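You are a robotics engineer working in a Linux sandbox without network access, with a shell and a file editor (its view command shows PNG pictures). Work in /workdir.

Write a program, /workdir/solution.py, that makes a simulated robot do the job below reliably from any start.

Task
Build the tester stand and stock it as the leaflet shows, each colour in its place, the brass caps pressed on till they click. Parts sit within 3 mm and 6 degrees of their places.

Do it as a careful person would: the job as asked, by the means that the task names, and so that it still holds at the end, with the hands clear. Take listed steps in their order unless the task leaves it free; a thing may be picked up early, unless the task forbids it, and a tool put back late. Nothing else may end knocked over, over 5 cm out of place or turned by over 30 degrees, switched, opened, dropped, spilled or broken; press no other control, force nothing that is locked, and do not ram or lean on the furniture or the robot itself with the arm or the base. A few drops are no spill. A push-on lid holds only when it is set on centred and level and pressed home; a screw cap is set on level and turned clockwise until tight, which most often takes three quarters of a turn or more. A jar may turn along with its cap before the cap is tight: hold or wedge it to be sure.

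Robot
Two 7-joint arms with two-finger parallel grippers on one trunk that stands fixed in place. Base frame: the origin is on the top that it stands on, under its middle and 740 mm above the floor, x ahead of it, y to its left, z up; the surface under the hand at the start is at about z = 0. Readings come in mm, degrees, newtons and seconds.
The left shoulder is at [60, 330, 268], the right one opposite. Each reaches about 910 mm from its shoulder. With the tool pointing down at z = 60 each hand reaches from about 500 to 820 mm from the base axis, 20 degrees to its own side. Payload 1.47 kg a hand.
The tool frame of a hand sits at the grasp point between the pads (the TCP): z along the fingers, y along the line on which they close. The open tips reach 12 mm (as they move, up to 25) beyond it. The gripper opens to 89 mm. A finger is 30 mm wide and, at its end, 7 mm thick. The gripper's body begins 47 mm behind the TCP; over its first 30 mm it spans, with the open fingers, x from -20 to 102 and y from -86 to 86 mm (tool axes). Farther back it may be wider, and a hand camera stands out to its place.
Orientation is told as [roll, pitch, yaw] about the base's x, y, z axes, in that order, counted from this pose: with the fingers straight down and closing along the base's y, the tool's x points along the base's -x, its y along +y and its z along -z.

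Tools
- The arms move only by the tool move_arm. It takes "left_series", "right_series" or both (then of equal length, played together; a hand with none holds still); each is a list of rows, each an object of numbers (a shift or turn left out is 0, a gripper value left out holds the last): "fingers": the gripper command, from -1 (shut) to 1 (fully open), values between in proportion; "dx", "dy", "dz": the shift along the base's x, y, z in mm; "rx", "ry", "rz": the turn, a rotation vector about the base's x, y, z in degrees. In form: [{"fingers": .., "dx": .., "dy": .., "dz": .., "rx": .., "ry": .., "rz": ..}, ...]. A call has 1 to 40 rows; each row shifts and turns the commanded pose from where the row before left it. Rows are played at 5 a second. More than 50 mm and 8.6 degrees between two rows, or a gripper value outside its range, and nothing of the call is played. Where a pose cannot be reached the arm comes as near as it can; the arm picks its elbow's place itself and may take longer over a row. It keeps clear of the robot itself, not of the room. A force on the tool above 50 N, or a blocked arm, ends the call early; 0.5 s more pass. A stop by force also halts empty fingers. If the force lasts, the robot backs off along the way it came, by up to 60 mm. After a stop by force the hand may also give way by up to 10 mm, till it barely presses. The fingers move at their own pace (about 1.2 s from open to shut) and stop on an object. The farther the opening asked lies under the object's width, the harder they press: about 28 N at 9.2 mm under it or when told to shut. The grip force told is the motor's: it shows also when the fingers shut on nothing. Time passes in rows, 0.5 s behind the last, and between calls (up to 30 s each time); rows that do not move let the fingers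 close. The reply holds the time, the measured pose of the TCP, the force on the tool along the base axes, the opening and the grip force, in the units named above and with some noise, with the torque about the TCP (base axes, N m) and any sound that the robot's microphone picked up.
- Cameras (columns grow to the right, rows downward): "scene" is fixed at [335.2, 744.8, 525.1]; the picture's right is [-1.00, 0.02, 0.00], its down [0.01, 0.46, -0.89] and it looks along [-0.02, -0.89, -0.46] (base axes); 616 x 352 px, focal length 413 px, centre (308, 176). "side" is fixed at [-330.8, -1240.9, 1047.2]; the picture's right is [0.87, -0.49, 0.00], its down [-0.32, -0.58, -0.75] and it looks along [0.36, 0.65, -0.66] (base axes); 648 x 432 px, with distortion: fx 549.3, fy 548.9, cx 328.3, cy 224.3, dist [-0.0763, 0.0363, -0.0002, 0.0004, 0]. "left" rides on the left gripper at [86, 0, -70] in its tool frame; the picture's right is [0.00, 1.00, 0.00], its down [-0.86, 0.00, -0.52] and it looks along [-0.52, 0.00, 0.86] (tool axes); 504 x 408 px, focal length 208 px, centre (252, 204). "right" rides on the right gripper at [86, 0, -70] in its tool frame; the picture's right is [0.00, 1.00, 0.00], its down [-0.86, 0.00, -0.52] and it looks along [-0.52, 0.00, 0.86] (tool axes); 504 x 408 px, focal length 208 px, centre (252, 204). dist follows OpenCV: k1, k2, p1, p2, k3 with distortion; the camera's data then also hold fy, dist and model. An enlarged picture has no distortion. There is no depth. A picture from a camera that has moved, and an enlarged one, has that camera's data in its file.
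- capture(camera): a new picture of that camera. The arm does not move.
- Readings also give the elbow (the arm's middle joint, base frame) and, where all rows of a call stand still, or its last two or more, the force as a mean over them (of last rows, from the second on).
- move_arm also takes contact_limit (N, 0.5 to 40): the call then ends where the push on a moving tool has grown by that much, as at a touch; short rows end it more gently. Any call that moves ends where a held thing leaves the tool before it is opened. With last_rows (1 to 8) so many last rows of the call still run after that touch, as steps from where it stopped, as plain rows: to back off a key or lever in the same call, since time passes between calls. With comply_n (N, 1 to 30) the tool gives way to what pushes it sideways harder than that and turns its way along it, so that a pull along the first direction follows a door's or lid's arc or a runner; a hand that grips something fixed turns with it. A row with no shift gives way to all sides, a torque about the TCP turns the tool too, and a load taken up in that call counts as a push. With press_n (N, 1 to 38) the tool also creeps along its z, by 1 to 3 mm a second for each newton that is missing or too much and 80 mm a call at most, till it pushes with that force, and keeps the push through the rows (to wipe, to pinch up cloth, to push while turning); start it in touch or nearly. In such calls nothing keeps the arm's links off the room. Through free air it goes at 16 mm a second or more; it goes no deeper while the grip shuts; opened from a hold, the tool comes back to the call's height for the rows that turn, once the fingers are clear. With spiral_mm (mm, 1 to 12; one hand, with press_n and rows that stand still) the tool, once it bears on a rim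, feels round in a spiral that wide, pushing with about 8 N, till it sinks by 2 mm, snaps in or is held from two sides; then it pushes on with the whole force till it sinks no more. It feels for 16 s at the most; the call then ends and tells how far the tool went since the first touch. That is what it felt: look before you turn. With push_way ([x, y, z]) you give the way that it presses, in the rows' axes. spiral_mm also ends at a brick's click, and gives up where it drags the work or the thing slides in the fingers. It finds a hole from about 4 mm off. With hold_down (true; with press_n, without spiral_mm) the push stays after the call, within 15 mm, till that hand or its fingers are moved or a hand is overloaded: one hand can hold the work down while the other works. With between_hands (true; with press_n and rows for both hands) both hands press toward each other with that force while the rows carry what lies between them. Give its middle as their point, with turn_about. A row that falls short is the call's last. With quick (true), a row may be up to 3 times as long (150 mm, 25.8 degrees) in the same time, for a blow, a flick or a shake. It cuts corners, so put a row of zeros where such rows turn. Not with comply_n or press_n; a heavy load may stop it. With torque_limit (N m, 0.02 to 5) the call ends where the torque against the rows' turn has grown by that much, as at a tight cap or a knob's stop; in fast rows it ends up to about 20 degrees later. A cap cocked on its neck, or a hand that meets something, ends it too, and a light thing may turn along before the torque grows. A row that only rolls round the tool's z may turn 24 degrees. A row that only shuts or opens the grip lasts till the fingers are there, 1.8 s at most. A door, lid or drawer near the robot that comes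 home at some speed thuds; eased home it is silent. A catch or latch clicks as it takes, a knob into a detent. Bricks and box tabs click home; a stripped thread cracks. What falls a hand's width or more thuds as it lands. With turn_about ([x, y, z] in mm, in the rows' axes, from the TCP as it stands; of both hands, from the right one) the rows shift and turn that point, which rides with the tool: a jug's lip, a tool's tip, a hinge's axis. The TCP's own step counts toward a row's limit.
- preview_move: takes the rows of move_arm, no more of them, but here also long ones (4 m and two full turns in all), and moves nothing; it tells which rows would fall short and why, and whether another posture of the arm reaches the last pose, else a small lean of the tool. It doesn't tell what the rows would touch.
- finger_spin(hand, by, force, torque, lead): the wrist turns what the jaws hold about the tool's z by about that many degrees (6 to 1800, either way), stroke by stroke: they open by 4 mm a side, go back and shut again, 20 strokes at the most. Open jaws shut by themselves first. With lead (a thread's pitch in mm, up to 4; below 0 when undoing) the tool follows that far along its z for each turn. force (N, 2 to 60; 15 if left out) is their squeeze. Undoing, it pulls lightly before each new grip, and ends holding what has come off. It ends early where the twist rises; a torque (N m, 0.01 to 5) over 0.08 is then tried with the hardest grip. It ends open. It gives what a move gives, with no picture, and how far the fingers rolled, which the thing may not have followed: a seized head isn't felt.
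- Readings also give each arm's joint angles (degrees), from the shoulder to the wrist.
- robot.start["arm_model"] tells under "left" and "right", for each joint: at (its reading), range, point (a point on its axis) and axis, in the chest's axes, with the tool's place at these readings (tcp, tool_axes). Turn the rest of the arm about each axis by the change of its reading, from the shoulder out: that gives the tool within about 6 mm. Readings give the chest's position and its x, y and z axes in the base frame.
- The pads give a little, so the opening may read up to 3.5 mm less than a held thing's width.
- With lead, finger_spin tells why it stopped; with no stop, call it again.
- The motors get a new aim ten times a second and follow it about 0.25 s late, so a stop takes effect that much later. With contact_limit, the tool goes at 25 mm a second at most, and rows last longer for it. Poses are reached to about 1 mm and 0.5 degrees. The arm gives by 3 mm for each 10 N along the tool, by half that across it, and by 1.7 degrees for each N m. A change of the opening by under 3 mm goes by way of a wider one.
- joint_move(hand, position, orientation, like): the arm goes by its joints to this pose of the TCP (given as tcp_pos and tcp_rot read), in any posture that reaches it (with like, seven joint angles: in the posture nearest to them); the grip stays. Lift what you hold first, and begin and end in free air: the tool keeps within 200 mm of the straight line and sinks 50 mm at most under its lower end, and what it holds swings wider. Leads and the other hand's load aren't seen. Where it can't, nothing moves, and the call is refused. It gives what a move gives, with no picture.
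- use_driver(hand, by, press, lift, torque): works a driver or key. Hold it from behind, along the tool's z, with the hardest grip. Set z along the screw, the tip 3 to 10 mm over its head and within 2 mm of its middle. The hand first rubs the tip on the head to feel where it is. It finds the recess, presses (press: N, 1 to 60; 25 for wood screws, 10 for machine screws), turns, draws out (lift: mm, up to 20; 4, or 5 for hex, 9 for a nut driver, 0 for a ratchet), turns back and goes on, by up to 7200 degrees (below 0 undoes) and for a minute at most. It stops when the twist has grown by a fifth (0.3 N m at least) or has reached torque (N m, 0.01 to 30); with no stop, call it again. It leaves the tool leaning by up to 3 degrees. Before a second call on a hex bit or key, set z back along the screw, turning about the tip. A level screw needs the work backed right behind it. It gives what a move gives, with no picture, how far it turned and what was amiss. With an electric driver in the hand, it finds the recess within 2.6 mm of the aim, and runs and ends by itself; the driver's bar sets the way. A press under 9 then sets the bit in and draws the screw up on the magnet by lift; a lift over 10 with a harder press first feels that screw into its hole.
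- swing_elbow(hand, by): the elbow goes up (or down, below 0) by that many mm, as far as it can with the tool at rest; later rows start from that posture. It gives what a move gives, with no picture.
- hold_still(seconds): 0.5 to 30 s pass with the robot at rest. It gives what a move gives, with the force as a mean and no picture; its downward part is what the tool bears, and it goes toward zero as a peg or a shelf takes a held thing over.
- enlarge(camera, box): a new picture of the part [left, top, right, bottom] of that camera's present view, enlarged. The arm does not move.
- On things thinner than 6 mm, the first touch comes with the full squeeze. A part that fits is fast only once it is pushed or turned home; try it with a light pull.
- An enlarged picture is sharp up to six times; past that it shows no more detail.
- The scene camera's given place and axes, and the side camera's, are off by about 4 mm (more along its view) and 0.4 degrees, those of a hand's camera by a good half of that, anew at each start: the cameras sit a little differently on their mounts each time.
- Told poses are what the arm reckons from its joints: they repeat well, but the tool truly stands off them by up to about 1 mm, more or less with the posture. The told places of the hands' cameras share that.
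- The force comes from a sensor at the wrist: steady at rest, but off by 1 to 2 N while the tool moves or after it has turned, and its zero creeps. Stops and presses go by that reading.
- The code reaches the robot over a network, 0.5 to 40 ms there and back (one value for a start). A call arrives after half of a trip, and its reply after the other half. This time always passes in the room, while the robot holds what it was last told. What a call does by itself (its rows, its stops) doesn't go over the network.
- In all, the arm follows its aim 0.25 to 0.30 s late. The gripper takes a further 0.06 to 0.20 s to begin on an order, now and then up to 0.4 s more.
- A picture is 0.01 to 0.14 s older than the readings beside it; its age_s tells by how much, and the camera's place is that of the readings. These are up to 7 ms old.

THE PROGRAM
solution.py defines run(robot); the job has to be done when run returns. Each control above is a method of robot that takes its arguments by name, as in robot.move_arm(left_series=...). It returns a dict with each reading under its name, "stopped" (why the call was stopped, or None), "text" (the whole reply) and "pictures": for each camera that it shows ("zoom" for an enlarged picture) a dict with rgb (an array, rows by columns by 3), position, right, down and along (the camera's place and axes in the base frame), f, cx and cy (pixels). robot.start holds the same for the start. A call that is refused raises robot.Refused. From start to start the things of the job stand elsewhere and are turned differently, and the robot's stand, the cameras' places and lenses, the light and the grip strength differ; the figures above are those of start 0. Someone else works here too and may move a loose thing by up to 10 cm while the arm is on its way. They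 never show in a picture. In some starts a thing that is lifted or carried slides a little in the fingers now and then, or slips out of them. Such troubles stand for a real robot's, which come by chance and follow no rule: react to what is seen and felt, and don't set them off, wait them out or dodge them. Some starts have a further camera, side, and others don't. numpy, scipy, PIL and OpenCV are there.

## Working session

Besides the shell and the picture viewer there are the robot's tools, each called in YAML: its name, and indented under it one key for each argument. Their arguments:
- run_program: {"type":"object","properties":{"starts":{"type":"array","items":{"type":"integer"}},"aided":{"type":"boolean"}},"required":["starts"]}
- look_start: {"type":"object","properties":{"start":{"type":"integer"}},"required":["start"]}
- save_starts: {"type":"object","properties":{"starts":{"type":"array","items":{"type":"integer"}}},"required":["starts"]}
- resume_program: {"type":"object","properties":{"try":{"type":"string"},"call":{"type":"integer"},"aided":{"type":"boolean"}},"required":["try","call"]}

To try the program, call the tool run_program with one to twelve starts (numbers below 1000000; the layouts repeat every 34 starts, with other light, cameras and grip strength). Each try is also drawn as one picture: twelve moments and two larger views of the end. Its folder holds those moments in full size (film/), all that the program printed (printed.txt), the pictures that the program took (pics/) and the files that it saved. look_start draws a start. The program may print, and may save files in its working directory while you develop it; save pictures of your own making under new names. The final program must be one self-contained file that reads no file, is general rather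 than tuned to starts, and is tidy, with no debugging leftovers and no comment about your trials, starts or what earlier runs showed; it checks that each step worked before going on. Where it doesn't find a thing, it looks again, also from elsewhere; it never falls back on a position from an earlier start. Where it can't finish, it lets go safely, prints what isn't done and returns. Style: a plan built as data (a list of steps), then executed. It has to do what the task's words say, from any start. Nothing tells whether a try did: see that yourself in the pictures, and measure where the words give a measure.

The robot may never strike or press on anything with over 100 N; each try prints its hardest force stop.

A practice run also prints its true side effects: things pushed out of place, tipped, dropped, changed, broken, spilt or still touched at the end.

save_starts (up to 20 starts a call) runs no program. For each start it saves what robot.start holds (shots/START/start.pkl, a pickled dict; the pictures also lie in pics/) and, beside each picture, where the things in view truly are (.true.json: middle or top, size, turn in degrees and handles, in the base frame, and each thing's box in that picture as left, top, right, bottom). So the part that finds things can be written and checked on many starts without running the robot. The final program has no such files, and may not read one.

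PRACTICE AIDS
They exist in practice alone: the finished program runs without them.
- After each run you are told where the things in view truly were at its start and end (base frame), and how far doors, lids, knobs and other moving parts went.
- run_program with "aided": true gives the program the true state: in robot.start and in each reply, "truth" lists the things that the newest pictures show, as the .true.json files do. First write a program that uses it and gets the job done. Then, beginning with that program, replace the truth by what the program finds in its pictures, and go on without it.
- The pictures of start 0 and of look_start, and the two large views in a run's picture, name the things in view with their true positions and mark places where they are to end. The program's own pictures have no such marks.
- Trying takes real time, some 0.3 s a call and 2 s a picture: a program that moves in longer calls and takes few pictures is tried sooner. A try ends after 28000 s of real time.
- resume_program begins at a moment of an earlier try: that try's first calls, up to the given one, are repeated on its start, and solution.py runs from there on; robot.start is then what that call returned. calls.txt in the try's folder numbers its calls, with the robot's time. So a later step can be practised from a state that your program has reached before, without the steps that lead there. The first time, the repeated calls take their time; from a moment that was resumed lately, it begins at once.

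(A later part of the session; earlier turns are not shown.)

```bash
cd /workdir && G='##|DROP|PICK|EXAMINED|DRAG|HANDOVER|SINK|STOPPED'; echo == 116; awk '$1>=480 && $1<1000' runs/034_start116/log.txt | grep -E "$G" | cut -c1-170; echo == 115; awk '$1>=450 && $1<1000' runs/034_start115/log.txt | grep -E "$G" | cut -c1-170; cat dev/replay.py | tail -25
```

```text
== 116
 493  842 SINK yellow name plate at +93 mm True proud 0.3 calls 3 at [-0.3  0.3  0.3 -0.  -0.  -0.3]
 497  845 PICK forked post [ 461. -393.  120.] tilt 0 right 0.2 w16 lean 0 to [341. -18. 121.] tilt 0
 519  879 SINK forked post at -110 mm True proud -0.7 calls 3 at [-0.3  1.  -0.7 -0.1 -0.1  0.2]
 523  882 PICK forked post [ 460. -338.  120.] tilt 0 right 0.2 w16 lean 0 to [ 328. -235.  121.] tilt 0
 543  915 SINK forked post at +110 mm True proud -1.0 calls 3 at [-0.8  1.5 -1.   0.   0.3 -0.2]
 547  918 PICK header sign [ 345. -450.   32.] tilt 0 right 0.1 w4 lean 0 to [ 333. -124.  193.] tilt 0
 556  929 DROP header sign [ 345. -451.   71.]
 558  932 ## header sign at +0 mm: the header sign slipped out of the fingers
 570  949 EXAMINED header sign ([346.0, -449.0, 35.0], 0)
 570  949 PICK header sign [ 346. -449.   35.] tilt 0 right 0.1 w4 lean 0 to [ 333. -124.  193.] tilt 0
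 574  956 ## header sign at +0 mm: the header sign has moved
 577  960 PICK purple cream jar [239. -12.  20.] tilt 0 right 1.4 w40 lean -15 to [235. -27.  31.] tilt 0
 581  965 ## purple cream jar at -93 mm: the purple cream jar has moved
 583  966 PICK purple cream jar [238. -28.  29.] tilt 0 right 0.8 w40 lean -15 to [235. -27.  31.] tilt 0
 601  995 SINK purple cream jar at -93 mm True proud -0.4 calls 3 at [ 0.1 -0.1 -0.4 -0.2  0.1  0. ]
 605  998 PICK pink cream jar [235. -91.  29.] tilt 0 right 1.5 w40 lean -15 to [234. -91.  30.] tilt 0
 611 1007 ## pink cream jar at -31 mm: the hand does not get down to the pink cream jar
 614 1011 PICK green cream jar [ 235. -155.   30.] tilt 1 left 2.4 w40 lean -15 to [ 231. -152.   30.] tilt 0
 634 1048 SINK green cream jar at +31 mm True proud -0.3 calls 3 at [ 0.9  0.9 -0.3  0.4 -0.5 -0. ]
 638 1051 PICK purple name plate [200. -28.  26.] tilt 1 left 1.5 w42 lean 15 to [197. -27.  27.] tilt 0
 655 1080 SINK purple name plate at -93 mm True proud -0.3 calls 3 at [ 0.1 -0.4 -0.3  0.1 -0.3 -0.2]
 659 1083 PICK pink name plate [197. -90.  27.] tilt 0 left 1.4 w42 lean -15 to [194. -89.  27.] tilt 0
 679 1114 SINK pink name plate at -31 mm True proud -0.1 calls 3 at [ 0.8 -0.2 -0.1  0.5 -0.2  0.3]
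 683 1117 PICK header sign [ 346. -452.   42.] tilt 4 right 1.2 w4 lean -8 to [ 335. -127.  192.] tilt 0
 735 1191 SINK header sign at +0 mm False proud 52.0 calls 33 at [-6.4  1.8 51.9  0.3  3.   0.3]
 780 1248 SINK header sign at +0 mm False proud 49.1 calls 33 at [-6.7  2.9 49.1  0.3  4.   0.2]
 822 1297 SINK header sign at +0 mm False proud 66.7 calls 30 at [-3.2  0.5 66.7  0.3  1.3  0.2]
 864 1353 SINK header sign at +0 mm False proud 51.8 calls 33 at [-4.6  1.7 51.8  0.6  2.5  0.7]
 868 1356 ## header sign at +0 mm: the header sign does not go in
 912 1447 EXAMINED header sign ([466.0, -200.0, 2.0], 90)
 912 1447 PICK header sign [ 466. -200.    2.] tilt 90 right 2.5 w52 lean 0 to [367.  48. 416.] tilt 51
 921 1471 HANDOVER header sign 0.1 0.1 then w4
 974 1557 SINK header sign at +0 mm False proud 4.8 calls 34 at [-0.1  1.8  4.8  0.3 -2.2 -0. ]
== 115
 452  773 SINK yellow name plate at +93 mm True proud -0.2 calls 3 at [-0.3  0.5 -0.2 -0.1  0.  -0.2]
 456  776 PICK forked post [ 460. -396.  120.] tilt 0 right 0.2 w16 lean 0 to [350. -10. 121.] tilt 0
 465  791 DROP forked post [ 459. -394.  191.]
 469  796 DROP forked post [ 423. -385.  264.]
 471  799 ## forked post at -110 mm: the forked post slipped out of the fingers
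 482  820 EXAMINED forked post ([426.0, -254.0, 15.0], 93)
 482  820 PICK forked post [ 460. -341.  120.] tilt 0 right 0.3 w16 lean 0 to [350. -10. 121.] tilt 0
 505  858 SINK forked post at -110 mm True proud -0.5 calls 6 at [-0.6  1.6 -0.5  0.  -0.1  0.3]
 509  861 PICK forked post [ 426. -254.   15.] tilt 93 right 3.7 w16 lean 45 to [ 350. -230.  121.] tilt 0
 515  869 ## forked post at +110 mm: the forked post is not where it was
 526  893 EXAMINED forked post ([426.0, -253.0, 15.0], 93)
 526  893 PICK forked post [ 426. -253.   15.] tilt 93 right 3.6 w16 lean -45 to [ 350. -230.  121.] tilt 0
 543  928 SINK forked post at +110 mm True proud -0.4 calls 3 at [-0.  -0.3 -0.4 -0.3 -0.1 -0.1]
 547  932 PICK header sign [ 345. -450.   35.] tilt 0 right 0.1 w4 lean 0 to [ 350. -120.  192.] tilt 0
 556  944 DROP header sign [ 344. -449.  126.]
 558  946 ## header sign at +0 mm: the header sign slipped out of the fingers
 570  963 EXAMINED header sign ([344.0, -449.0, 35.0], 0)
 570  963 PICK header sign [ 344. -449.   35.] tilt 0 right 0.1 w4 lean 0 to [ 350. -120.  192.] tilt 0
 624 1046 SINK header sign at +0 mm False proud 3.1 calls 37 at [-1.5 -0.4  3.1 -0.4 -0.6 -0.4]
 640 1076 SINK header sign at +0 mm False proud -2.7 calls 4 at [-1.5  0.1 -2.7  0.1  1.  -0.4]
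 656 1105 SINK header sign at +0 mm False proud -2.9 calls 4 at [-2.2  2.  -2.9  0.5  0.9 -0.2]
 672 1135 SINK header sign at +0 mm False proud -3.0 calls 4 at [-1.9  1.4 -3.   0.2  0.9 -0.6]
 676 1142 ## header sign at +0 mm: the header sign does not go in
 697 1173 EXAMINED header sign ([436.0, -145.0, 2.0], 90)
 697 1173 PICK header sign [ 436. -145.    2.] tilt 90 right 2.8 w52 lean 37 to [403. -53. 407.] tilt 58
 706 1196 HANDOVER header sign 0.1 0.2 then w4
 759 1287 SINK header sign at +0 mm False proud 4.3 calls 34 at [ 0.8  1.8  4.3  0.3 -1.1 -0.1]
 780 1324 SINK header sign at +0 mm False proud -2.8 calls 9 at [-3.2  0.3 -2.8  0.3  0.7  0.1]
 794 1352 SINK header sign at +0 mm False proud -2.9 calls 4 at [ 0.7  1.3 -2.9  0.5  0.2 -0.2]
 832 1411 SINK header sign at +0 mm False proud -3.1 calls 26 at [-1.3  0.1 -3.1  0.4  0.1 -0. ]
 836 1418 ## header sign at +0 mm: the header sign does not go in
 871 1481 EXAMINED header sign ([479.0, -165.0, 26.0], 0)
 871 1481 PICK header sign [ 479. -165.   26.] tilt 0 right 1.5 w4 lean 15 to [ 351. -120.  192.] tilt 0
 892 1524 SINK header sign at +0 mm True proud -0.4 calls 4 at [-0.1  0.7 -0.4  0.3 -0.2 -0.2]
 896 1527 PICK brass cap [378. 206.  16.] tilt 0 right 0.4 w23.2 lean 0 to [350. -11. 229.] tilt 0
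 929 1577 SINK brass cap at -110 mm True proud 0.0 calls 17 at [-0.9  0.2 -0.   0.3 -0.2  0.1]
 933 1580 PICK brass cap [286. 221.  16.] tilt 0 right 0.4 w23.2 lean 0 to [ 350. -231.  228.] tilt 0
 952 1610 SINK brass cap at +110 mm True proud 0.5 calls 3 at [-0.4  1.4  0.4 -0.1  0.2  0.2]
 965 1630 ## The stand is built and stocked.
        balls=np.vstack([a.limbs(),l['other']])
        bl=placed(a.tool,hand_solids(a.width))+MAST+[block([1.8*r]*3,at) for *at,r in balls]
        return View(dict(f=l['f'],cx=l['centre'][0]+.5,cy=l['centre'][1]+.5,rgb=rgb),a,bl)
    def after(s,n):
        ks=sorted(s.L); i=ks.index(n)
        while i+1<len(ks) and ks[i+1]==ks[i]+1: i+=1
        return ks[min(i+1,len(ks)-1)]
def paint(f,v,scale=1,gain=1.4,only=None):
    im=cv2.resize(np.clip(v.rgb[:,:,::-1]*gain,0,255).astype(np.uint8),None,fx=scale,fy=scale,interpolation=cv2.INTER_CUBIC)
    for th in only or f.things:
        if th.pose is None: continue
        m=f.sights(th,[v])[0].matches(th.kind,th.pose,2)
        if m is None: continue
        for u,w in ((v.pixels(apply(inverse(v.camera()),m.points))+0.5)*scale-0.5).round().astype(int):
            if u>=0 and w>=0: im[w:w+2,u:u+2]=(0,255,0) if th is v.arm.load else (0,0,255)
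    return im
if __name__=='__main__':
    ims=[]
    for a in sys.argv[1:]:
        if '_' in a: R=Run(a); continue
        n=min(k for k in R.L if k>=int(a)); f=R.finder(R.after(n)); l=R.L[n]; l2=R.L[R.after(n)]
        if l['load'] is not None:
            f.things[l['load']].pose=l['tool']@inverse(l2['tool'])@f.things[l['load']].pose if l2['load']==l['load'] else l['things'][l['load']][2]
        im=paint(f,R.view(n,f)); cv2.putText(im,str(n),(3,13),0,.45,(0,255,255),1); ims.append(im)
    mont(ims,min(len(ims),3 if len(ims) in(3,5,6,9) else 4))
```

```bash
cd /workdir && awk '$1>=545 && $1<=584' runs/034_start116/log.txt | cut -c1-175 | head -70
```

```text
 545  918   play r 6 [ 0.  0. 90.  0.  0.  0.] w23.9 F [0.  0.2 0. ] err [-0.2  0.   0.4 -0.  -0.1  0.1] moved [-0.2  0.  90.5] 
 547  918   fit base [546, 547] 78/81 n169 FIRM [-0.9  0.6  0.9  0.   0.1  0. ] 
 547  918   fit base [546, 547] 79/81 n169 FLAT [-0.9  0.7  1.2  0.   0.   0. ] 
 547  918   fit forked post [546, 547] 64/81 n233 STILL [ 1.  -1.7  0.4  0.3  0.5 -0.1] 
 547  918   fit forked post [546, 547] 66/81 n235 PROUD [ 1.  -1.  -6.4  0.7  0.6 -0.2] 
 547  918   fit forked post [546, 547] 48/66 n140 STILL [ 1.  -0.3 -0.3  0.   0.5  0.1] 
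 547  918   fit forked post [546, 547] 46/80 n150 STILL [ 1.1  0.1 -0.4 -0.1  0.5  0.3] 
 547  918 PICK header sign [ 345. -450.   32.] tilt 0 right 0.1 w4 lean 0 to [ 333. -124.  193.] tilt 0
 548  919   swing r [3, -36, -4, 141, -2, 75, -44] [ 356. -342.  274.] dq 0
 549  920   swing r [-12, -19, -9, 149, -4, 50, -18] [ 381. -450.  152.] dq 0
 550  920   fit rack [550] 76/55 n131 STILL [-0.4  0.1 -0.2  0.1 -0.2 -0.5] 
 551  920   fit header sign [551] 82/83 n138 STILL [-0.2 -1.1  0.   0.  -0.  -0.4] 
 551  920   fit header sign [551] 83/83 n136 LOOSE [ 0.2  0.6  3.2 -0.1 -0.6 -0.6] 
 551  920   fit header sign [551] 82/83 n137 STANDING [-0.  0. -0. -0. -0. -0.] 
 552  924   play r 3 [  0.5   0.3 -75.4   0.1  -0.   -0.6] w20.0 F [ 0.1 -0.3 -0.1] err [-0.2  0.1  0.5  0.1 -0.   0.1] moved [  0.2   0.2 -75. ] 
 553  924   fit header sign [553] 49/0 n104 STILL [ 0.1  1.4 -0.   0.   0.  -0.5] BAD
 553  924   fit header sign [553] 82/66 n127 LOOSE [-1.  -2.6  2.3 -2.4  0.  -0.1] 
 553  924   fit header sign [553] 82/64 n88 STANDING [ 0.1  1.1  0.1 -0.  -0.  -0. ] 
 553  924   fit header sign [551, 553] 33/43 n242 STILL [-0.2 -0.3 -0.2  0.2  0.   0.2] 
 553  924   fit header sign [551, 553] 47/79 n217 LOOSE [ 1.2  0.8  0.2  0.3 -2.7 -0.4] 
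 553  924   fit header sign [551, 553] 46/78 n226 STANDING [-1.1 -0.2  0.   0.  -0.  -0. ] 
 554  927   play r 8 [ -0.7  -1.3 -21.5  -0.    0.1  -0.5] w20.0 F [-0.1 -0.1  0.4] err [ 0.1 -0.4  0.4 -0.  -0.1  0.1] moved [ -0.5  -1.8 -21.6] 
 555  928   play r 1 [0. 0. 0. 0. 0. 0.] w3.9 F [0.2 0.1 0.2] err [-0.  -0.3  0.1 -0.   0.   0.1] moved [-0.1  0.1 -0.3] 
 556  929   play r 5 [ 0.   0.  35.4  0.   0.   0. ] w3.9 F [-0.1 -0.1 -0.7] err [ 0.1 -0.   0.9  0.   0.1  0.1] moved [ 0.1  0.3 36.2] 
 556  929 DROP header sign [ 345. -451.   71.]
 557  930   play r 1 [0. 0. 0. 0. 0. 0.] w12.7 F [ 0.2 -0.3 -0.2] err [ 0.2 -0.   0.8  0.   0.2  0.1] moved [ 0.1  0.  -0.1] 
 558  932 ## header sign at +0 mm: the header sign slipped out of the fingers
 559  933   play r 1 [0. 0. 0. 0. 0. 0.] w8.1 F [ 0.1 -0.5 -0.1] err [ 0.2 -0.   0.7  0.   0.2  0.1] moved [0. 0. 0.] 
 560  934   play r 5 [ 0.  0. 60.  0.  0.  0.] w8.1 F [-0.3 -0.2 -0.1] err [-0.3 -0.5  0.2  0.1  0.1  0.1] moved [-0.5 -0.5 59.5] 
 561  936   play r 1 [0. 0. 0. 0. 0. 0.] w88.9 F [-0.4 -0.2 -0.3] err [-0.3 -0.3  0.3  0.1  0.1  0.1] moved [0.  0.2 0.1] 
 562  936   fit header sign [562] 86/70 n137  [-0.  -2.1  0.1  0.4 -0.3 -0.6] 
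 562  936   fit header sign [562] 0/0 n0  [0. 0. 0. 0. 0. 0.] BAD
 562  936   search header sign ('69/70 n137', [346.0, -451.0, 35.0], 1) 
 562  936   fit header sign [562] 40/20 n164 STILL [ 0.1 -0.  -0.1 -0.  -0.   0.5] BAD
 562  936   fit header sign [562] 88/73 n161 LOOSE [ 0.1  0.3  0.9  0.8 -0.5 -0. ] 
 562  936   fit header sign [562] 85/71 n137 STANDING [-0.  -0.5 -0.   0.  -0.   0. ] 
 562  936   fit base [562] 60/74 n54 STILL [ 0.5 -0.6 -0.4  0.2  0.1  0.4] 
 562  936   fit leaflet [562] 0/0 n0 STILL [-0.  0. -0.  0.  0.  0.] BAD
 562  936   fit rack [562] 78/63 n147 STILL [-0.5 -0.8 -0.4  0.1 -0.3 -0.6] 
 562  936   fit board [562] 0/0 n0 STILL [-0.  0.  0.  0.  0.  0.] BAD
 562  936   fit purple name plate [562] 0/0 n0 STILL [-0.  0.  0.  0.  0.  0.] BAD
 562  936   fit pink name plate [562] 0/0 n0 STILL [0. 0. 0. 0. 0. 0.] BAD
 562  936   fit green name plate [562] 52/2 n13 STILL [ 0.4 -0.  -0.3  0.   0.   0.2] BAD
 562  936   fit yellow name plate [562] 0/0 n0 STILL [0. 0. 0. 0. 0. 0.] BAD
 562  936   fit forked post [562] 0/0 n0 STILL [0. 0. 0. 0. 0. 0.] BAD
 562  936   fit forked post [562] 73/74 n61 STILL [ 0.2  0.1  0.   0.1 -0.1 -0.3] 
 562  936   fit header sign [562] 40/20 n164 STILL [ 0.1 -0.  -0.1 -0.  -0.   0.5] BAD
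 562  936   fit purple serum bottle [562] 0/0 n0 STILL [0. 0. 0. 0. 0. 0.] BAD
 562  936   fit pink serum bottle [562] 0/0 n0 STILL [ 0.  0. -0.  0.  0.  0.] BAD
 562  936   fit green serum bottle [562] 0/0 n0 STILL [ 0.  0. -0.  0.  0.  0.] BAD
 562  936   fit yellow serum bottle [562] 66/64 n19 STILL [ 0.3 -0.1 -0.3  0.  -0.  -0. ] 
 562  936   fit purple cream jar [562] 0/0 n0 STILL [0. 0. 0. 0. 0. 0.] BAD
 562  936   fit pink cream jar [562] 0/0 n0 STILL [-0.  0.  0.  0.  0.  0.] BAD
 562  936   fit green cream jar [562] 0/0 n0 STILL [ 0. -0.  0.  0.  0.  0.] BAD
 562  936   fit yellow cream jar [562] 46/51 n12 STILL [ 0.  -0.1 -0.1  0.  -0.  -0. ] 
 562  936   fit brass cap [562] 0/0 n0 STILL [ 0. -0.  0.  0.  0.  0.] BAD
 562  936   fit brass cap [562] 0/0 n0 STILL [ 0. -0.  0.  0.  0.  0.] BAD
 563  938   swing r [-12, -27, -4, 146, -2, 60, -59] [ 374. -423.  205.] dq 1
 565  941   swing r [-19, -40, -1, 155, 0, 65, -154] [ 317. -423.  205.] dq 3
 567  947   swing r [-33, -34, 2, 151, 2, 63, 103] [ 318. -479.  206.] dq 1
 569  949   swing r [-24, -22, -2, 143, -1, 60, 20] [ 375. -479.  205.] dq 1
 570  949   fit header sign [564, 566, 568, 570] 74/78 n754 STILL [ 0.6 -0.7  0.6  0.  -0.  -0.5] 
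 570  949   fit header sign [564, 566, 568, 570] 74/78 n754  [ 0.8 -0.7  0.7  0.1 -0.  -0.5] 
 570  949   fit header sign [564, 566, 568, 570] 0/0 n0  [0. 0. 0. 0. 0. 0.] BAD
 570  949   search header sign ('71/78 n754', [347.0, -449.0, 35.0], 0) 
 570  949   fit header sign [564, 566, 568, 570] 74/78 n754  [ 0.2  0.   0.1  0.1 -0.  -0. ] 
 570  949   fit header sign [564, 566, 568, 570] 58/44 n750  [ 0.2 -0.3  1.2 -0.7  0.  -0. ] 
 570  949   fit header sign [564, 566, 568, 570] 74/77 n754  [ 0.  0.  0.  0. -0. -0.] 
 570  949   fit header sign [564, 566, 568, 570] 58/44 n751  [-0.  -0.3  1.1 -0.8  0.  -0. ] 
 570  949   fit header sign [564, 566, 568, 570] 74/78 n754 STILL [ 0.6 -0.7  0.6  0.  -0.  -0.5] 
```

```bash
cd /workdir && awk '$1>=571 && $1<=583' runs/034_start116/log.txt | grep -v " n0 " | cut -c1-175 | head -80; awk '$1>=683 && $1<=700' runs/034_start116/log.txt | grep -v " n0 " | cut -c1-175 | head -50
```

```text
 571  953   swing r [-20, -16, -1, 150, 0, 46, -20] [ 382. -449.  136.] dq 0
 572  953   fit header sign [572] 41/41 n159 STILL [ 0.1 -0.6 -0.1 -0.1 -0.   0.6] 
 572  953   fit header sign [572] 81/82 n183 LOOSE [-0.1 -2.5  3.  -1.9 -1.9 -0.1] 
 572  953   fit header sign [572] 75/82 n159 STANDING [-0.4  0.8  0.   0.  -0.  -0. ] 
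 573  956   play r 2 [ -0.8  -1.8 -53.8  -1.9  -1.9  -0.1] w20.0 F [ 0.  -0.3  0.1] err [-0.4  0.5  0.4  0.2  0.1  0.2] moved [ -1.2  -1.6 -53.7] 
 574  956   fit header sign [574] 52/0 n94 STILL [ 0.1  0.4 -0.1 -0.   0.  -0.4] BAD
 574  956   fit header sign [574] 77/65 n87 LOOSE [-0.8 -1.5 -0.3 -1.1 -0.3  0.1] 
 574  956   fit header sign [574] 73/67 n107 STANDING [-0.3  1.4  0.1  0.1 -0.  -0.1] 
 574  956   fit header sign [572, 574] 38/29 n253 STILL [ 0.1 -0.7 -0.2  0.  -0.   0.5] 
 574  956   fit header sign [572, 574] 71/86 n207 LOOSE [ 0.6  0.1  7.3 -1.4 -4.2  0. ] 
 574  956   fit header sign [572, 574] 61/84 n266 STANDING [-0.5  0.3  0.2  0.  -0.  -0.1] 
 574  956 ## header sign at +0 mm: the header sign has moved
 575  958   play r 6 [ 0.  0. 70.  0.  0.  0.] w20.0 F [-0.3 -0.3  0.1] err [ 0.5 -0.   0.5  0.3 -0.   0.2] moved [ 0.9 -0.5 70.1] 
 576  960   play r 1 [0. 0. 0. 0. 0. 0.] w88.9 F [-0.3 -0.2 -0.1] err [-0.   0.2  0.4 -0.  -0.  -0.1] moved [-0.5  0.2 -0.1] 
 577  960   fit base [577] 59/73 n51 STILL [ 0.3 -0.6 -0.3  0.1  0.1  0.3] 
 577  960   fit rack [577] 75/55 n146 STILL [-0.5 -0.6 -0.3  0.1 -0.2 -0.6] 
 577  960   fit green name plate [577] 63/35 n19 STILL [ 0.  -0.  -0.   0.   0.   0.3] 
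 577  960   fit forked post [577] 71/65 n53 STILL [ 0.1  0.1  0.   0.  -0.1 -0.2] 
 577  960   fit header sign [577] 42/23 n165 STILL [ 0.1 -0.2 -0.  -0.1 -0.   0.7] BAD
 577  960   fit yellow serum bottle [577] 61/57 n13 STILL [ 0.1 -0.2 -0.3 -0.  -0.   0. ] 
 577  960   fit yellow cream jar [577] 41/51 n5 STILL [-0.  -0.2 -0.1  0.  -0.  -0. ] 
 577  960 PICK purple cream jar [239. -12.  20.] tilt 0 right 1.4 w40 lean -15 to [235. -27.  31.] tilt 0
 578  964   swing r [62, -58, -3, 132, -25, 71, -50] [ 285. -127.  494.] dq 30
 579  965   swing r [30, -19, 39, 149, -4, 44, -97] [230. -10. 145.] dq 0
 580  965   fit base [580] 69/86 n188 STILL [ 1.2 -1.2 -0.   0.   0.1 -0.5] 
 580  965   fit board [580] 73/94 n69 STILL [-0.7  0.8 -0.7 -0.1  0.3 -0.4] 
 580  965   fit purple name plate [580] 38/71 n56 STILL [ 0.4  0.3  0.1 -0.   0.   3.1] 
 580  965   fit pink name plate [580] 64/86 n57 STILL [ 1.6  0.1  0.3  0.   0.  -1. ] 
 580  965   fit pink cream jar [580] 7/34 n81 STILL [ 0.1 -0.1  0.1  0.   0.  -0. ] BAD
 580  965   fit pink cream jar [580] 7/34 n81 STILL [ 0.1 -0.1  0.1  0.   0.  -0. ] BAD
 580  965   fit pink cream jar [580] 57/86 n92 LOOSE [ -1.1 -16.4   8.8  -4.1  -2.8   0.4] 
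 580  965   fit pink cream jar [580] 59/88 n87 STANDING [-0.2  0.4  0.2 -0.   0.  -0. ] 
 580  965   fit green cream jar [580] 67/86 n89 STILL [ 0.7 -0.5  0.3  0.   0.  -0. ] 
 580  965   fit brass cap [580] 73/90 n71 STILL [-0.1 -1.3 -0.2 -0.   0.   1. ] 
 581  965   fit purple cream jar [581] 3/52 n86 STILL [ 0.7 -0.2  0.2  0.   0.   0. ] BAD
 581  965   fit purple cream jar [581] 72/93 n105 LOOSE [ -1.9 -16.1   9.3  -0.4   0.6  -0.1] 
 581  965   fit purple cream jar [581] 70/93 n105 STANDING [ 0.4  0.   0.3 -0.   0.  -0. ] 
 581  965 ## purple cream jar at -93 mm: the purple cream jar has moved
 582  966   play r 1 [0. 0. 0. 0. 0. 0.] w88.9 F [-0.8 -0.2 -0.6] err [ 0.1  0.1  0.4  0.2  0.1 -0.2] moved [ 0.  -0.1  0. ] 
 583  966   fit base [583] 74/84 n184 STILL [ 1.3 -1.3  0.  -0.   0.1 -0.4] 
 583  966   fit leaflet [583] 62/86 n71 STILL [-0.1  0.1 -0.2  0.  -0.  -0.5] 
 583  966   fit rack [583] 38/28 n5 STILL [ 0.  -0.1  0.1  0.   0.   0.9] 
 583  966   fit board [583] 72/94 n69 STILL [-0.9  0.7 -0.8 -0.1  0.3 -0.2] 
 583  966   fit purple name plate [583] 39/66 n56 STILL [ 0.5  0.2  0.1 -0.   0.   3.1] 
 583  966   fit pink name plate [583] 64/83 n57 STILL [ 1.6 -0.   0.3  0.   0.  -1. ] 
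 583  966   fit green name plate [583] 73/80 n55 STILL [ 0.8 -0.5  0.4  0.   0.   0.1] 
 583  966   fit yellow name plate [583] 65/87 n37 STILL [ 0.7 -0.2  0.2  0.   0.  -1. ] 
 583  966   fit forked post [583] 79/51 n48 STILL [-0.  -1.3  0.  -0.1  0.  -2.4] 
 583  966   fit forked post [583] 43/30 n6 STILL [-0. -0.  0.  0. -0.  0.] 
 583  966   fit header sign [583] 65/5 n22 STILL [-0.  -0.1  0.2  0.  -0.  -1. ] 
 583  966   fit purple serum bottle [583] 58/63 n67 STILL [-0.1 -0.6 -0.2  0.   0.  -0. ] 
 583  966   fit pink serum bottle [583] 68/46 n30 STILL [-0.3  0.2 -0.3  0.   0.  -0. ] 
 583  966   fit green serum bottle [583] 52/64 n21 STILL [ 0.4  0.7 -0.3  0.   0.  -0. ] 
 583  966   fit yellow serum bottle [583] 58/73 n52 STILL [ 1.1  0.5  0.1 -0.   0.  -0. ] 
 583  966   fit purple cream jar [583] 62/91 n106 STILL [ 1.5 -0.4  0.4 -0.   0.1  0. ] 
 583  966   fit pink cream jar [583] 63/88 n97 STILL [ 0.9 -0.6  0.4  0.   0.  -0. ] 
 583  966   fit green cream jar [583] 67/89 n89 STILL [ 0.8 -0.6  0.4  0.   0.  -0. ] 
 583  966   fit yellow cream jar [583] 65/94 n82 STILL [ 0.5 -0.6  0.5  0.   0.  -0. ] 
 583  966   fit brass cap [583] 73/90 n71 STILL [-0.2 -1.4 -0.3 -0.   0.   0.8] 
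 583  966 PICK purple cream jar [238. -28.  29.] tilt 0 right 0.8 w40 lean -15 to [235. -27.  31.] tilt 0
 683 1117   fit base [682, 683] 81/90 n261 FIRM [ 0.2 -0.5 -0.1  0.1 -0.  -0. ] 
 683 1117   fit base [682, 683] 81/90 n260 FLAT [ 0.2 -0.5 -0.1  0.1 -0.  -0. ] 
 683 1117   fit pink name plate [682, 683] 69/95 n112 STILL [ 0.1 -0.3  0.  -0.   0.   0.6] 
 683 1117   fit pink name plate [682, 683] 69/95 n112 PROUD [-0.  -0.3 -7.8 -0.   0.   0.6] 
 683 1117   fit pink name plate [682, 683] 69/75 n112 STILL [ 0.6 -0.   0.3 -0.   0.   0.1] 
 683 1117   fit pink name plate [682, 683] 10/25 n129 STILL [-0.   0.4  0.  -0.  -0.   1.9] BAD
 683 1117 PICK header sign [ 346. -452.   42.] tilt 4 right 1.2 w4 lean -8 to [ 335. -127.  192.] tilt 0
 684 1119   swing l [34, -31, 22, 108, -9, 82, -65] [279.  21. 490.] dq 1
 685 1122   swing l [-29, -10, 0, 65, 0, 80, 0] [463. 561. 705.] dq 1
 686 1124   swing r [-12, -14, -7, 147, -5, 50, -15] [ 383. -450.  137.] dq 0
 687 1124   fit header sign [687] 43/41 n156 STILL [ 0.  -0.2 -0.1 -0.  -0.   0.5] 
 687 1124   fit header sign [687] 83/83 n182 LOOSE [ 1.1  0.4  0.2 -0.2  0.4 -0.1] 
 687 1124   fit header sign [687] 77/83 n129 STANDING [-1.6  0.6  0.  -0.  -0.  -0. ] 
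 688 1127   play r 2 [  1.3   0.4 -48.1  -0.2   0.4  -0.1] w20.0 F [0.2 0.4 0.4] err [-0.4  0.6 -0.2  0.3 -0.1  0.1] moved [  1.4   0.1 -47.8] 
 689 1127   fit header sign [689] 44/0 n101 STILL [ 0.   0.9 -0.2 -0.   0.  -0.8] BAD
 689 1127   fit header sign [689] 80/72 n161 LOOSE [-1.7 -1.4  1.  -1.3  3.3 -0. ] 
 689 1127   fit header sign [689] 74/71 n122 STANDING [-0.1  1.1  0.2  0.  -0.  -0. ] 
 689 1127   fit header sign [687, 689] 32/46 n278 STILL [ 0.1 -0.9 -0.1  0.  -0.   0.6] 
 689 1127   fit header sign [687, 689] 68/88 n207 LOOSE [ 2.3  1.4  0.9  1.9 -4.   0.1] 
 689 1127   fit header sign [687, 689] 60/84 n278 STANDING [-2.2  0.3  0.2 -0.  -0.  -0.1] 
 690 1129   play r 7 [  0.2  -0.3 -19.6   0.5  -0.7   0. ] w20.0 F [-0.1  0.1  0.1] err [-0.5  0.7  0.1  0.1  0.1  0. ] moved [  0.1  -0.2 -19.3] 
 691 1130   play r 1 [0. 0. 0. 0. 0. 0.] w3.9 F [-0.6  0.1 -0.3] err [-0.6  0.8 -0.   0.1  0.1  0. ] moved [-0.1  0.1 -0.1] 
 692 1133   play r 8 [  0.   0. 120.   0.   0.   0.] w3.9 F [-0.3  0.1 -0.9] err [-0.4  0.8 -0.1  0.3 -0.   0.1] moved [  0.2   0.  119.9] 
 693 1134   swing r [3, -30, -5, 131, -5, 82, -22] [ 372. -360.  306.] dq 0
 694 1136   swing r [50, -17, -4, 119, -7, 84, -41] [338. -88. 314.] dq 0
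 696 1136   fit header sign [695, 696] 66/67 n82 GRIPPED [-0.   0.1  0.1  0.  -0.   0.8] 
 696 1136   fit header sign [695, 696] 81/67 n87 SLID [ 0.5  1.1 10.8  0.1 -0.1  0.1] 
 696 1136   fit header sign [695, 696] 83/67 n88 SLIPPED [-1.8  1.   5.8  0.4 -6.7  0.1] 
 696 1136   fit base [695, 696] 69/90 n382 FIRM [-1.9  1.9  1.1  0.2  0.1  0. ] 
 696 1136   fit base [695, 696] 69/90 n383 FLAT [-1.9  2.2  1.4  0.2  0.1  0. ] 
 696 1136   fit forked post [695, 696] 49/2 n27 SWAYED [ 0.1  0.1  0.  -0.1  0.1 -0.4] BAD
 697 1138   play r 1 [ -2.3   2.1 -17.2   0.1  -0.1   0. ] w3.9 F [-0.1  0.1 -0.6] err [ 0.2 -0.2  0.1  0.2 -0.2 -0.2] moved [ -2.8   2.3 -17.4] 
 699 1138   fit base [698, 699] 74/90 n358 FIRM [-0.8  0.1  0.3  0.2  0.1 -0.2] 
 699 1138   fit base [698, 699] 75/90 n357 FLAT [-0.8  0.1  0.3  0.2  0.1 -0.2] 
 699 1138   fit forked post [695, 696, 698, 699] 49/2 n65 SWAYED [ 0.2  0.2  0.  -0.2  0.2 -0.1] BAD
 699 1138   fit forked post [695, 696, 698, 699] 74/2 n29 SWAYED [ 0.   0.3 -0.  -0.1  0.  -0.2] BAD
 700 1140   play r 1 [-0.4 -0.1 -1.9 -0.2  0.2  0. ] w3.9 F [ 0.   0.  -0.5] err [ 0.5 -0.4 -0.2 -0.1  0.1 -0.2] moved [-0.2 -0.3 -2.2] 
```

```bash
cd /workdir && grep mounts runs/034_start116/log.txt | tail -2; grep mounts runs/034_start115/log.txt | tail -1;  awk '$1>=700 && $1<=760' runs/034_start116/log.txt | grep -v " n0 " | cut -c1-185 | awk 'NR<14 || NR>36' | head -48; cd dev && python3 replay.py 034_start116 695 696 698 699 741 742
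```

```text
  24   38   mounts 8 [0.13, 0.23, -0.83, 0.16, 0.05, 0.32] [-0.8, 2.66, 0.09, 0.33, -0.28, -0.55]
  42  102   mounts 16 [-0.26, 0.65, -1.5, 0.19, 0.11, 0.16] [0.44, 1.69, 0.46, 0.33, -0.45, -0.43]
  42  104   mounts 16 [1.17, 2.86, -2.37, 0.2, 0.14, 0.14] [-0.06, -0.99, -5.08, -0.09, -0.15, -0.16]
 700 1140   play r 1 [-0.4 -0.1 -1.9 -0.2  0.2  0. ] w3.9 F [ 0.   0.  -0.5] err [ 0.5 -0.4 -0.2 -0.1  0.1 -0.2] moved [-0.2 -0.3 -2.2] 
 701 1140   play r 1 [-0.2  0.2  0.3  0.3 -0.3  0. ] w3.9 F [-0.2  0.2 -0.6] err [ 0.5 -0.8 -0.7  0.1 -0.  -0.2] moved [-0.2 -0.2 -0.2] 
 702 1141   play r 1 [-0.   0.4  0.5 -0.3  0.2  0. ] w3.9 F [-0.1  0.1 -0.8] err [ 0.4 -1.2  0.3 -0.1 -0.2 -0.3] moved [-0.1  0.   1.6] 
 703 1144   play r 40 [  0.    0.  -39.6   0.    0.    0. ] w3.9 F [-0.1 -0.2  1.3] err [0. 0. 0. 0. 0. 0.] moved [ -0.2   1.1 -11.2] stopped in row 14 (right hand): the force on the to
 704 1148   play r 13 [0. 0. 0. 0. 0. 0.] w3.9 F [ 0.  -0.3  3.8] err [0. 0. 0. 0. 0. 0.] moved [ 0.2 -0.1 -3.2] 
 705 1151   play r 13 [0. 0. 0. 0. 0. 0.] w3.9 F [-0.3 -0.3  4.8] err [0. 0. 0. 0. 0. 0.] moved [ 0.4  0.4 -1.7] 
 706 1152   play r 2 [-0.9 -1.1  2.5  0.   0.   0. ] w3.9 F [ 0.  -0.2  2.4] err [0. 0. 0. 0. 0. 0.] moved [-1.5 -1.6  0.1] 
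 707 1153   play r 40 [  0.    0.  -39.6   0.    0.    0. ] w3.9 F [ 0.  -0.2  1.5] err [0. 0. 0. 0. 0. 0.] moved [ 0.4  0.2 -0.4] stopped in row 4 (right hand): the force on the tool c
 708 1154   play r 2 [0.3 2.1 2.5 0.  0.  0. ] w3.9 F [-0.1 -0.1 -0.6] err [-0.2 -1.2 -0.3 -0.8  0.6  0. ] moved [0.1 0.9 2.2] 
 709 1156   play r 40 [  0.    0.  -39.7   0.    0.    0. ] w3.9 F [-0.1  0.2  1.3] err [0. 0. 0. 0. 0. 0.] moved [ 0.6  1.1 -1.4] stopped in row 6 (right hand): the force on the tool c
 710 1157   play r 2 [-1.1 -0.8  2.5  0.   0.   0. ] w3.9 F [ 0.2  0.  -0.2] err [-0.6 -0.5 -0.4 -0.2  0.  -0. ] moved [-1.7 -1.3  2.1] 
 711 1158   play r 40 [  0.    0.  -39.4   0.    0.    0. ] w3.9 F [-0.2  0.1  0.8] err [0. 0. 0. 0. 0. 0.] moved [ 0.4  0.8 -2.2] stopped in row 6 (right hand): the force on the tool c
 712 1160   play r 2 [ 1.6 -0.4  2.5  0.   0.   0. ] w3.9 F [ 0.1 -0.1 -0.7] err [-0.7 -0.7  0.  -0.2  0.  -0. ] moved [ 0.9 -1.1  2.5] 
 737 1191   fit header sign [736, 737] 80/67 n88 GRIPPED [-0.1  0.1  0.1  0.1 -0.  -0.1] 
 737 1191   fit header sign [736, 737] 81/67 n87 SLID [-0.1  0.1  1.9  0.1 -0.1 -0.1] 
 737 1191   fit header sign [736, 737] 83/67 n90 SLIPPED [-0.9  0.  -0.7  0.4 -3.8 -0. ] 
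 738 1193   play r 5 [ 0.   0.  15.  -3.2  0.3 -0.4] w3.9 F [ 0.   0.1 -0.6] err [-0.4  0.1  0.  -0.1 -0.1 -0.1] moved [-0.4  0.1 15. ] 
 739 1194   play r 4 [ 0.  0. 40.  0.  0.  0.] w3.9 F [ 0.3  0.1 -0.3] err [-0.3 -0.1  0.3 -0.1 -0.1 -0.1] moved [ 0.1 -0.2 40.3] 
 741 1194   fit header sign [740, 741] 83/66 n88 GRIPPED [-0.  -0.   0.1  0.1 -0.  -0. ] 
 741 1194   fit header sign [740, 741] 85/66 n87 SLID [ 0.1  0.   1.2  0.1  0.  -0. ] 
 741 1194   fit header sign [740, 741] 84/66 n86 SLIPPED [ 0.  -0.   1.   0.2  0.1 -0. ] 
 741 1194   fit base [740, 741] 77/89 n362 FIRM [-0.2 -0.   0.3  0.1  0.1  0. ] 
 741 1194   fit base [740, 741] 77/89 n363 FLAT [-0.1  0.   0.5  0.2  0.1  0. ] 
 741 1194   fit forked post [740, 741] 42/2 n43 SWAYED [ 0.2  0.3  0.  -0.1  0.1  0.3] BAD
 741 1194   fit forked post [740, 741] 71/2 n44 SWAYED [ 0.   0.4 -0.  -0.3  0.  -0.2] BAD
 742 1197   play r 2 [ -0.6  -3.2 -37.9   0.   -0.1   0.3] w3.9 F [ 0.3  0.3 -0.3] err [-0.2  0.2  0.4 -0.1  0.  -0.4] moved [ -0.5  -2.9 -37.8] 
 744 1197   fit base [743, 744] 76/90 n372 FIRM [-0.1 -0.4  0.2  0.2  0.1 -0.1] 
 744 1197   fit base [743, 744] 77/90 n370 FLAT [-0.1 -0.5  0.2  0.2  0.1 -0.1] 
 744 1197   fit forked post [740, 741, 743, 744] 47/2 n86 SWAYED [ 0.1  0.3  0.  -0.2  0.1  0.1] BAD
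 744 1197   fit forked post [740, 741, 743, 744] 78/2 n73 SWAYED [ 0.   0.4 -0.  -0.4  0.  -0.2] BAD
 745 1198   play r 1 [ 0.3 -0.7 -1.5  0.1 -0.   0.3] w3.9 F [ 0.1 -0.2 -0.6] err [-0.2  0.8  0.4 -0.3  0.  -0.2] moved [ 0.2 -0.1 -1.5] 
 746 1198   play r 1 [ 0.1 -0.6 -0.   0.1 -0.  -0.2] w3.9 F [-0.1  0.4 -0.6] err [-0.3  0.2  0.4 -0.3  0.  -0.1] moved [ 0.  -1.2 -0.1] 
 747 1199   play r 1 [ 0.1  0.6  0.1  0.  -0.  -0.2] w3.9 F [-0.1 -0.1 -0.5] err [-0.4 -0.3  0.4 -0.3  0.   0.1] moved [0.  0.1 0.1] 
 748 1203   play r 40 [  0.    0.  -39.5   0.    0.    0. ] w3.9 F [ 0.1 -0.2 -0.2] err [0. 0. 0. 0. 0. 0.] moved [  0.9   1.  -12. ] stopped in row 16 (right hand): the force on the to
 749 1206   play r 13 [0. 0. 0. 0. 0. 0.] w3.9 F [ 0.  -0.5  4.1] err [0. 0. 0. 0. 0. 0.] moved [ 0.4 -0.2 -4.6] 
 750 1209   play r 13 [0. 0. 0. 0. 0. 0.] w3.9 F [-0.2 -0.7  5. ] err [0. 0. 0. 0. 0. 0.] moved [ 0.3  0.  -0.6] 
 751 1210   play r 2 [-1.3 -1.4  2.5  0.   0.   0. ] w3.9 F [-0.2 -0.4  1.9] err [0. 0. 0. 0. 0. 0.] moved [-2.3 -1.7 -0.1] 
 752 1212   play r 40 [  0.    0.  -39.6   0.    0.    0. ] w3.9 F [0.3 0.  0.2] err [0. 0. 0. 0. 0. 0.] moved [-0.2  0.1 -0.3] stopped in row 5 (right hand): the force on the tool chan
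 753 1213   play r 2 [1.3 2.  2.5 0.  0.  0. ] w3.9 F [ 0.  -0.3 -0.9] err [ 0.   0.4  0.2 -0.5  0.  -0. ] moved [1.3 2.4 2.7] 
 754 1214   play r 40 [  0.    0.  -39.4   0.    0.    0. ] w3.9 F [-0.1  0.4  0.8] err [0. 0. 0. 0. 0. 0.] moved [ 0.4 -0.3 -2.3] stopped in row 6 (right hand): the force on the tool c
 755 1215   play r 2 [-1.1 -1.   2.5  0.   0.   0. ] w3.9 F [ 0.3  0.4 -0.3] err [-0.3 -0.2  0.  -0.2  0.  -0. ] moved [-1.4 -1.2  2.5] 
 756 1217   play r 40 [  0.    0.  -39.5   0.    0.    0. ] w3.9 F [-0.1  0.   0.3] err [0. 0. 0. 0. 0. 0.] moved [-0.2  0.1 -2. ] stopped in row 5 (right hand): the force on the tool c
 757 1218   play r 2 [1.9 0.1 2.5 0.  0.  0. ] w3.9 F [-0.2  0.1 -0.6] err [-0.1 -0.1  0.   0.2  0.2  0.1] moved [1.8 0.  2.5] 
 758 1220   play r 40 [  0.   0. -40.   0.   0.   0.] w3.9 F [-0.1  0.2  0.4] err [0. 0. 0. 0. 0. 0.] moved [ 0.1  0.1 -3.2] stopped in row 7 (right hand): the force on the tool changed
 759 1221   play r 2 [-1.5 -0.9  2.5  0.   0.   0. ] w3.9 F [ 0.   0.  -0.7] err [ 0.5 -0.   0.3 -0.4  0.   0. ] moved [-1.  -0.9  2.8] 
 760 1222   play r 40 [  0.    0.  -39.7   0.    0.    0. ] w3.9 F [-0.3  0.   0.6] err [0. 0. 0. 0. 0. 0.] moved [ 0.   0.4 -2.6] stopped in row 6 (right hand): the force on the tool c
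```

View /workdir/m.png

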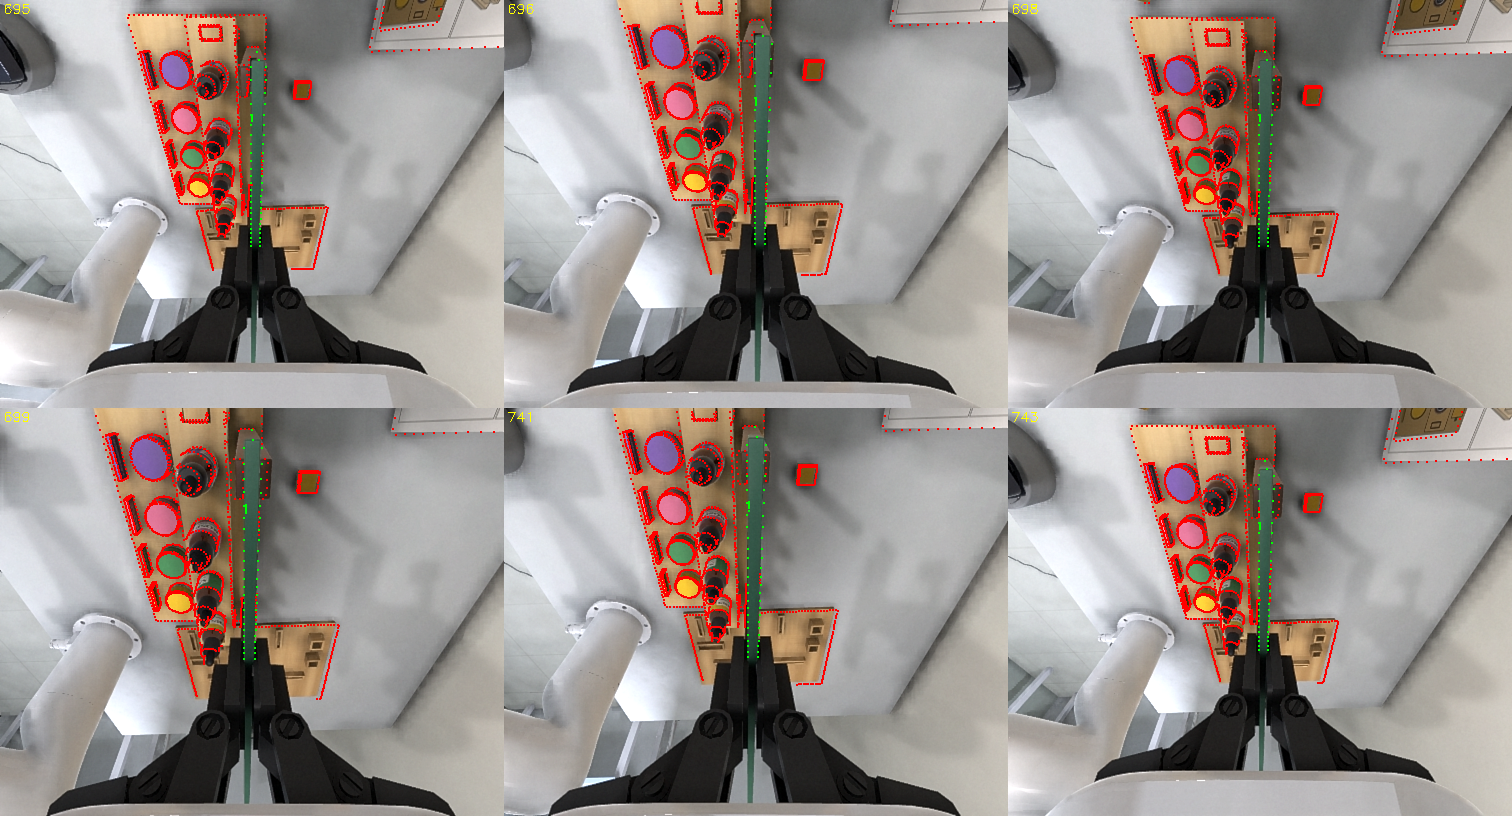

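```bash
cd /workdir && awk '$1==570' runs/034_start116/log.txt | grep -v " n0 " | cut -c1-150 | tail -n +8 | sed 's/\[564, 566, 568, 570\]//' | head -48; for k in "header sign" "brass cap" shelf bottle; do echo "$k: $(cat runs/03[1-4]_start*/log.txt | grep "SINK.*$k" | sed -E 's/.* (True|False) proud (-?[0-9]+)\.[0-9] calls ([0-9]+).*/\1 \2 \3/' | awk '{if($1=="True") printf "%s ",$3; else printf "F%s ",$2}')" | cut -c1-420; done
```

```text
 570  949   fit header sign  74/78 n754 STILL [ 0.6 -0.7  0.6  0.  -0.  -0.5] 
 570  949   fit base  45/90 n309 STILL [ 1.  -1.2 -0.4  0.2 -0.1  0.8] 
 570  949   fit leaflet  45/0 n29 STILL [-0.   0.   0.  -0.   0.  -0.4] 
 570  949   fit rack  67/85 n627 STILL [ 0.4 -0.4 -0.7  0.2 -0.  -0.5] 
 570  949   fit board  33/82 n16 STILL [ 0.1  0.   0.  -0.  -0.1  2.7] BAD
 570  949   fit purple name plate  52/1 n47 STILL [ 0.7 -0.  -0.1  0.   0.   0.3] BAD
 570  949   fit purple name plate  52/1 n47 STILL [ 0.7 -0.  -0.1  0.   0.   0.3] BAD
 570  949   fit purple name plate  72/35 n45 LOOSE [ 5.4 -2.8 -1.9 -1.   0.7 -0.3] 
 570  949   fit purple name plate  56/29 n35 STANDING [-3.5 -0.6 -0.  -0.   0.   0.1] 
 570  949   fit pink name plate  54/5 n48 STILL [ 0.6 -0.1 -0.2  0.   0.  -0.4] BAD
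 570  949   fit pink name plate  54/5 n48 STILL [ 0.6 -0.1 -0.2  0.   0.  -0.4] BAD
 570  949   fit pink name plate  71/61 n48 LOOSE [ 5.  -2.3 -1.3  0.   0.7 -0.7] 
 570  949   fit pink name plate  58/65 n36 STANDING [-2.3  8.1  0.1 -0.  -0.   1.4] 
 570  949   fit green name plate  46/13 n93 STILL [ 0.7  0.2 -0.3 -0.   0.  -0.8] BAD
 570  949   fit yellow name plate  43/26 n139 STILL [ 0.2 -0.  -0.2  0.   0.  -0.2] 
 570  949   fit forked post  47/80 n78 STILL [ 0.1  0.1  0.   0.1 -0.1 -0.1] 
 570  949   fit header sign  74/78 n754 STILL [ 0.6 -0.7  0.6  0.  -0.  -0.5] 
 570  949   fit yellow serum bottle  27/54 n29 STILL [-0.2 -0.1 -0.  -0.   0.  -0. ] 
 570  949   fit purple cream jar  18/55 n65 STILL [ 0.1 -0.3 -0.4  0.   0.  -0.1] BAD
 570  949   fit purple cream jar  18/55 n65 STILL [ 0.1 -0.3 -0.4  0.   0.  -0.1] BAD
 570  949   fit purple cream jar  73/71 n65 LOOSE [ 5.  -2.8 -2.   1.2 -0.1 -0. ] 
 570  949   fit purple cream jar  65/73 n60 STANDING [-0.6 17.9  0.3  0.  -0.  -0. ] 
 570  949   fit pink cream jar  19/73 n68 STILL [ 0.1 -0.3 -0.3  0.   0.  -0.1] BAD
 570  949   fit pink cream jar  19/73 n68 STILL [ 0.1 -0.3 -0.3  0.   0.  -0.1] BAD
 570  949   fit pink cream jar  72/74 n67 LOOSE [ 4.6 -2.2 -1.9  1.5 -0.8 -0. ] 
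 570  949   fit pink cream jar  64/75 n63 STANDING [-1.  16.2  0.3  0.  -0.  -0. ] 
 570  949   fit green cream jar  25/73 n86 STILL [ 0.8 -0.6 -0.7  0.   0.  -0.1] BAD
 570  949   fit green cream jar  25/73 n86 STILL [ 0.8 -0.6 -0.7  0.   0.  -0.1] BAD
 570  949   fit green cream jar  70/75 n85 LOOSE [ 4.6 -4.  -0.8  1.6 -0.3  0. ] 
 570  949   fit green cream jar  61/70 n66 STANDING [-0.8 16.1  0.2  0.  -0.  -0. ] 
 570  949   fit yellow cream jar  49/89 n131 STILL [ 2.4 -1.  -1.   0.   0.   0.1] 
 570  949   fit brass cap  31/67 n64 STILL [ 1.5  0.2  0.1  0.  -0.   0.1] 
 570  949   fit brass cap  6/11 n36 STILL [-0.1 -0.  -0.   0.   0.   0.1] BAD
 570  949 EXAMINED header sign ([346.0, -449.0, 35.0], 0)
 570  949 PICK header sign [ 346. -449.   35.] tilt 0 right 0.1 w4 lean 0 to [ 333. -124.  193.] tilt 0
header sign: 6 4 4 4 4 4 4 4 4 4 4 4 4 4 F45 F45 F43 F43 F19 F18 F18 F18 F46 F46 F46 F45 F21 4 4 4 4 4 4 4 F3 F-2 F-2 F-3 F4 F-2 F-2 F-3 4 F52 F49 F66 F51 F4 F4 F3 F3 F6 F6 F5 F5 4 5 4 F8 F4 F8 33 4 
brass cap: 23 11 F10 3 F10 7 3 F-4 F6 3 3 3 F11 3 11 3 17 3 7 3 3 7 3 23 7 3 9 17 3 3 F11 3 3 21 23 3 19 19 7 F10 7 3 9 9 7 3 F10 3 17 17 3 31 7 3 3 11 3 3 3 3 7 
shelf: 3 3 3 3 3 3 3 3 3 3 3 3 3 3 3 3 3 3 3 3 3 3 3 3 3 3 3 3 3 3 3 3 
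bottle: 3 3 3 3 3 3 3 3 3 3 3 3 F3 3 3 3 5 3 3 3 3 3 3 3 3 3 3 3 3 3 3 3 3 3 3 3 3 3 3 3 3 3 3 3 3 3 3 3 3 3 3 3 3 3 3 3 3 3 3 3 3 3 3 3 3 3 3 3 3 3 3 3 3 3 3 3 3 3 3 3 3 3 3 5 3 3 3 3 3 3 3 3 F3 3 3 3 3 3 3 F11 F11 3 3 3 3 3 13 3 3 3 3 3 3 3 3 3 3 3 3 3 3 3 3 3 3 3 3 3 3 3 3 3 
```

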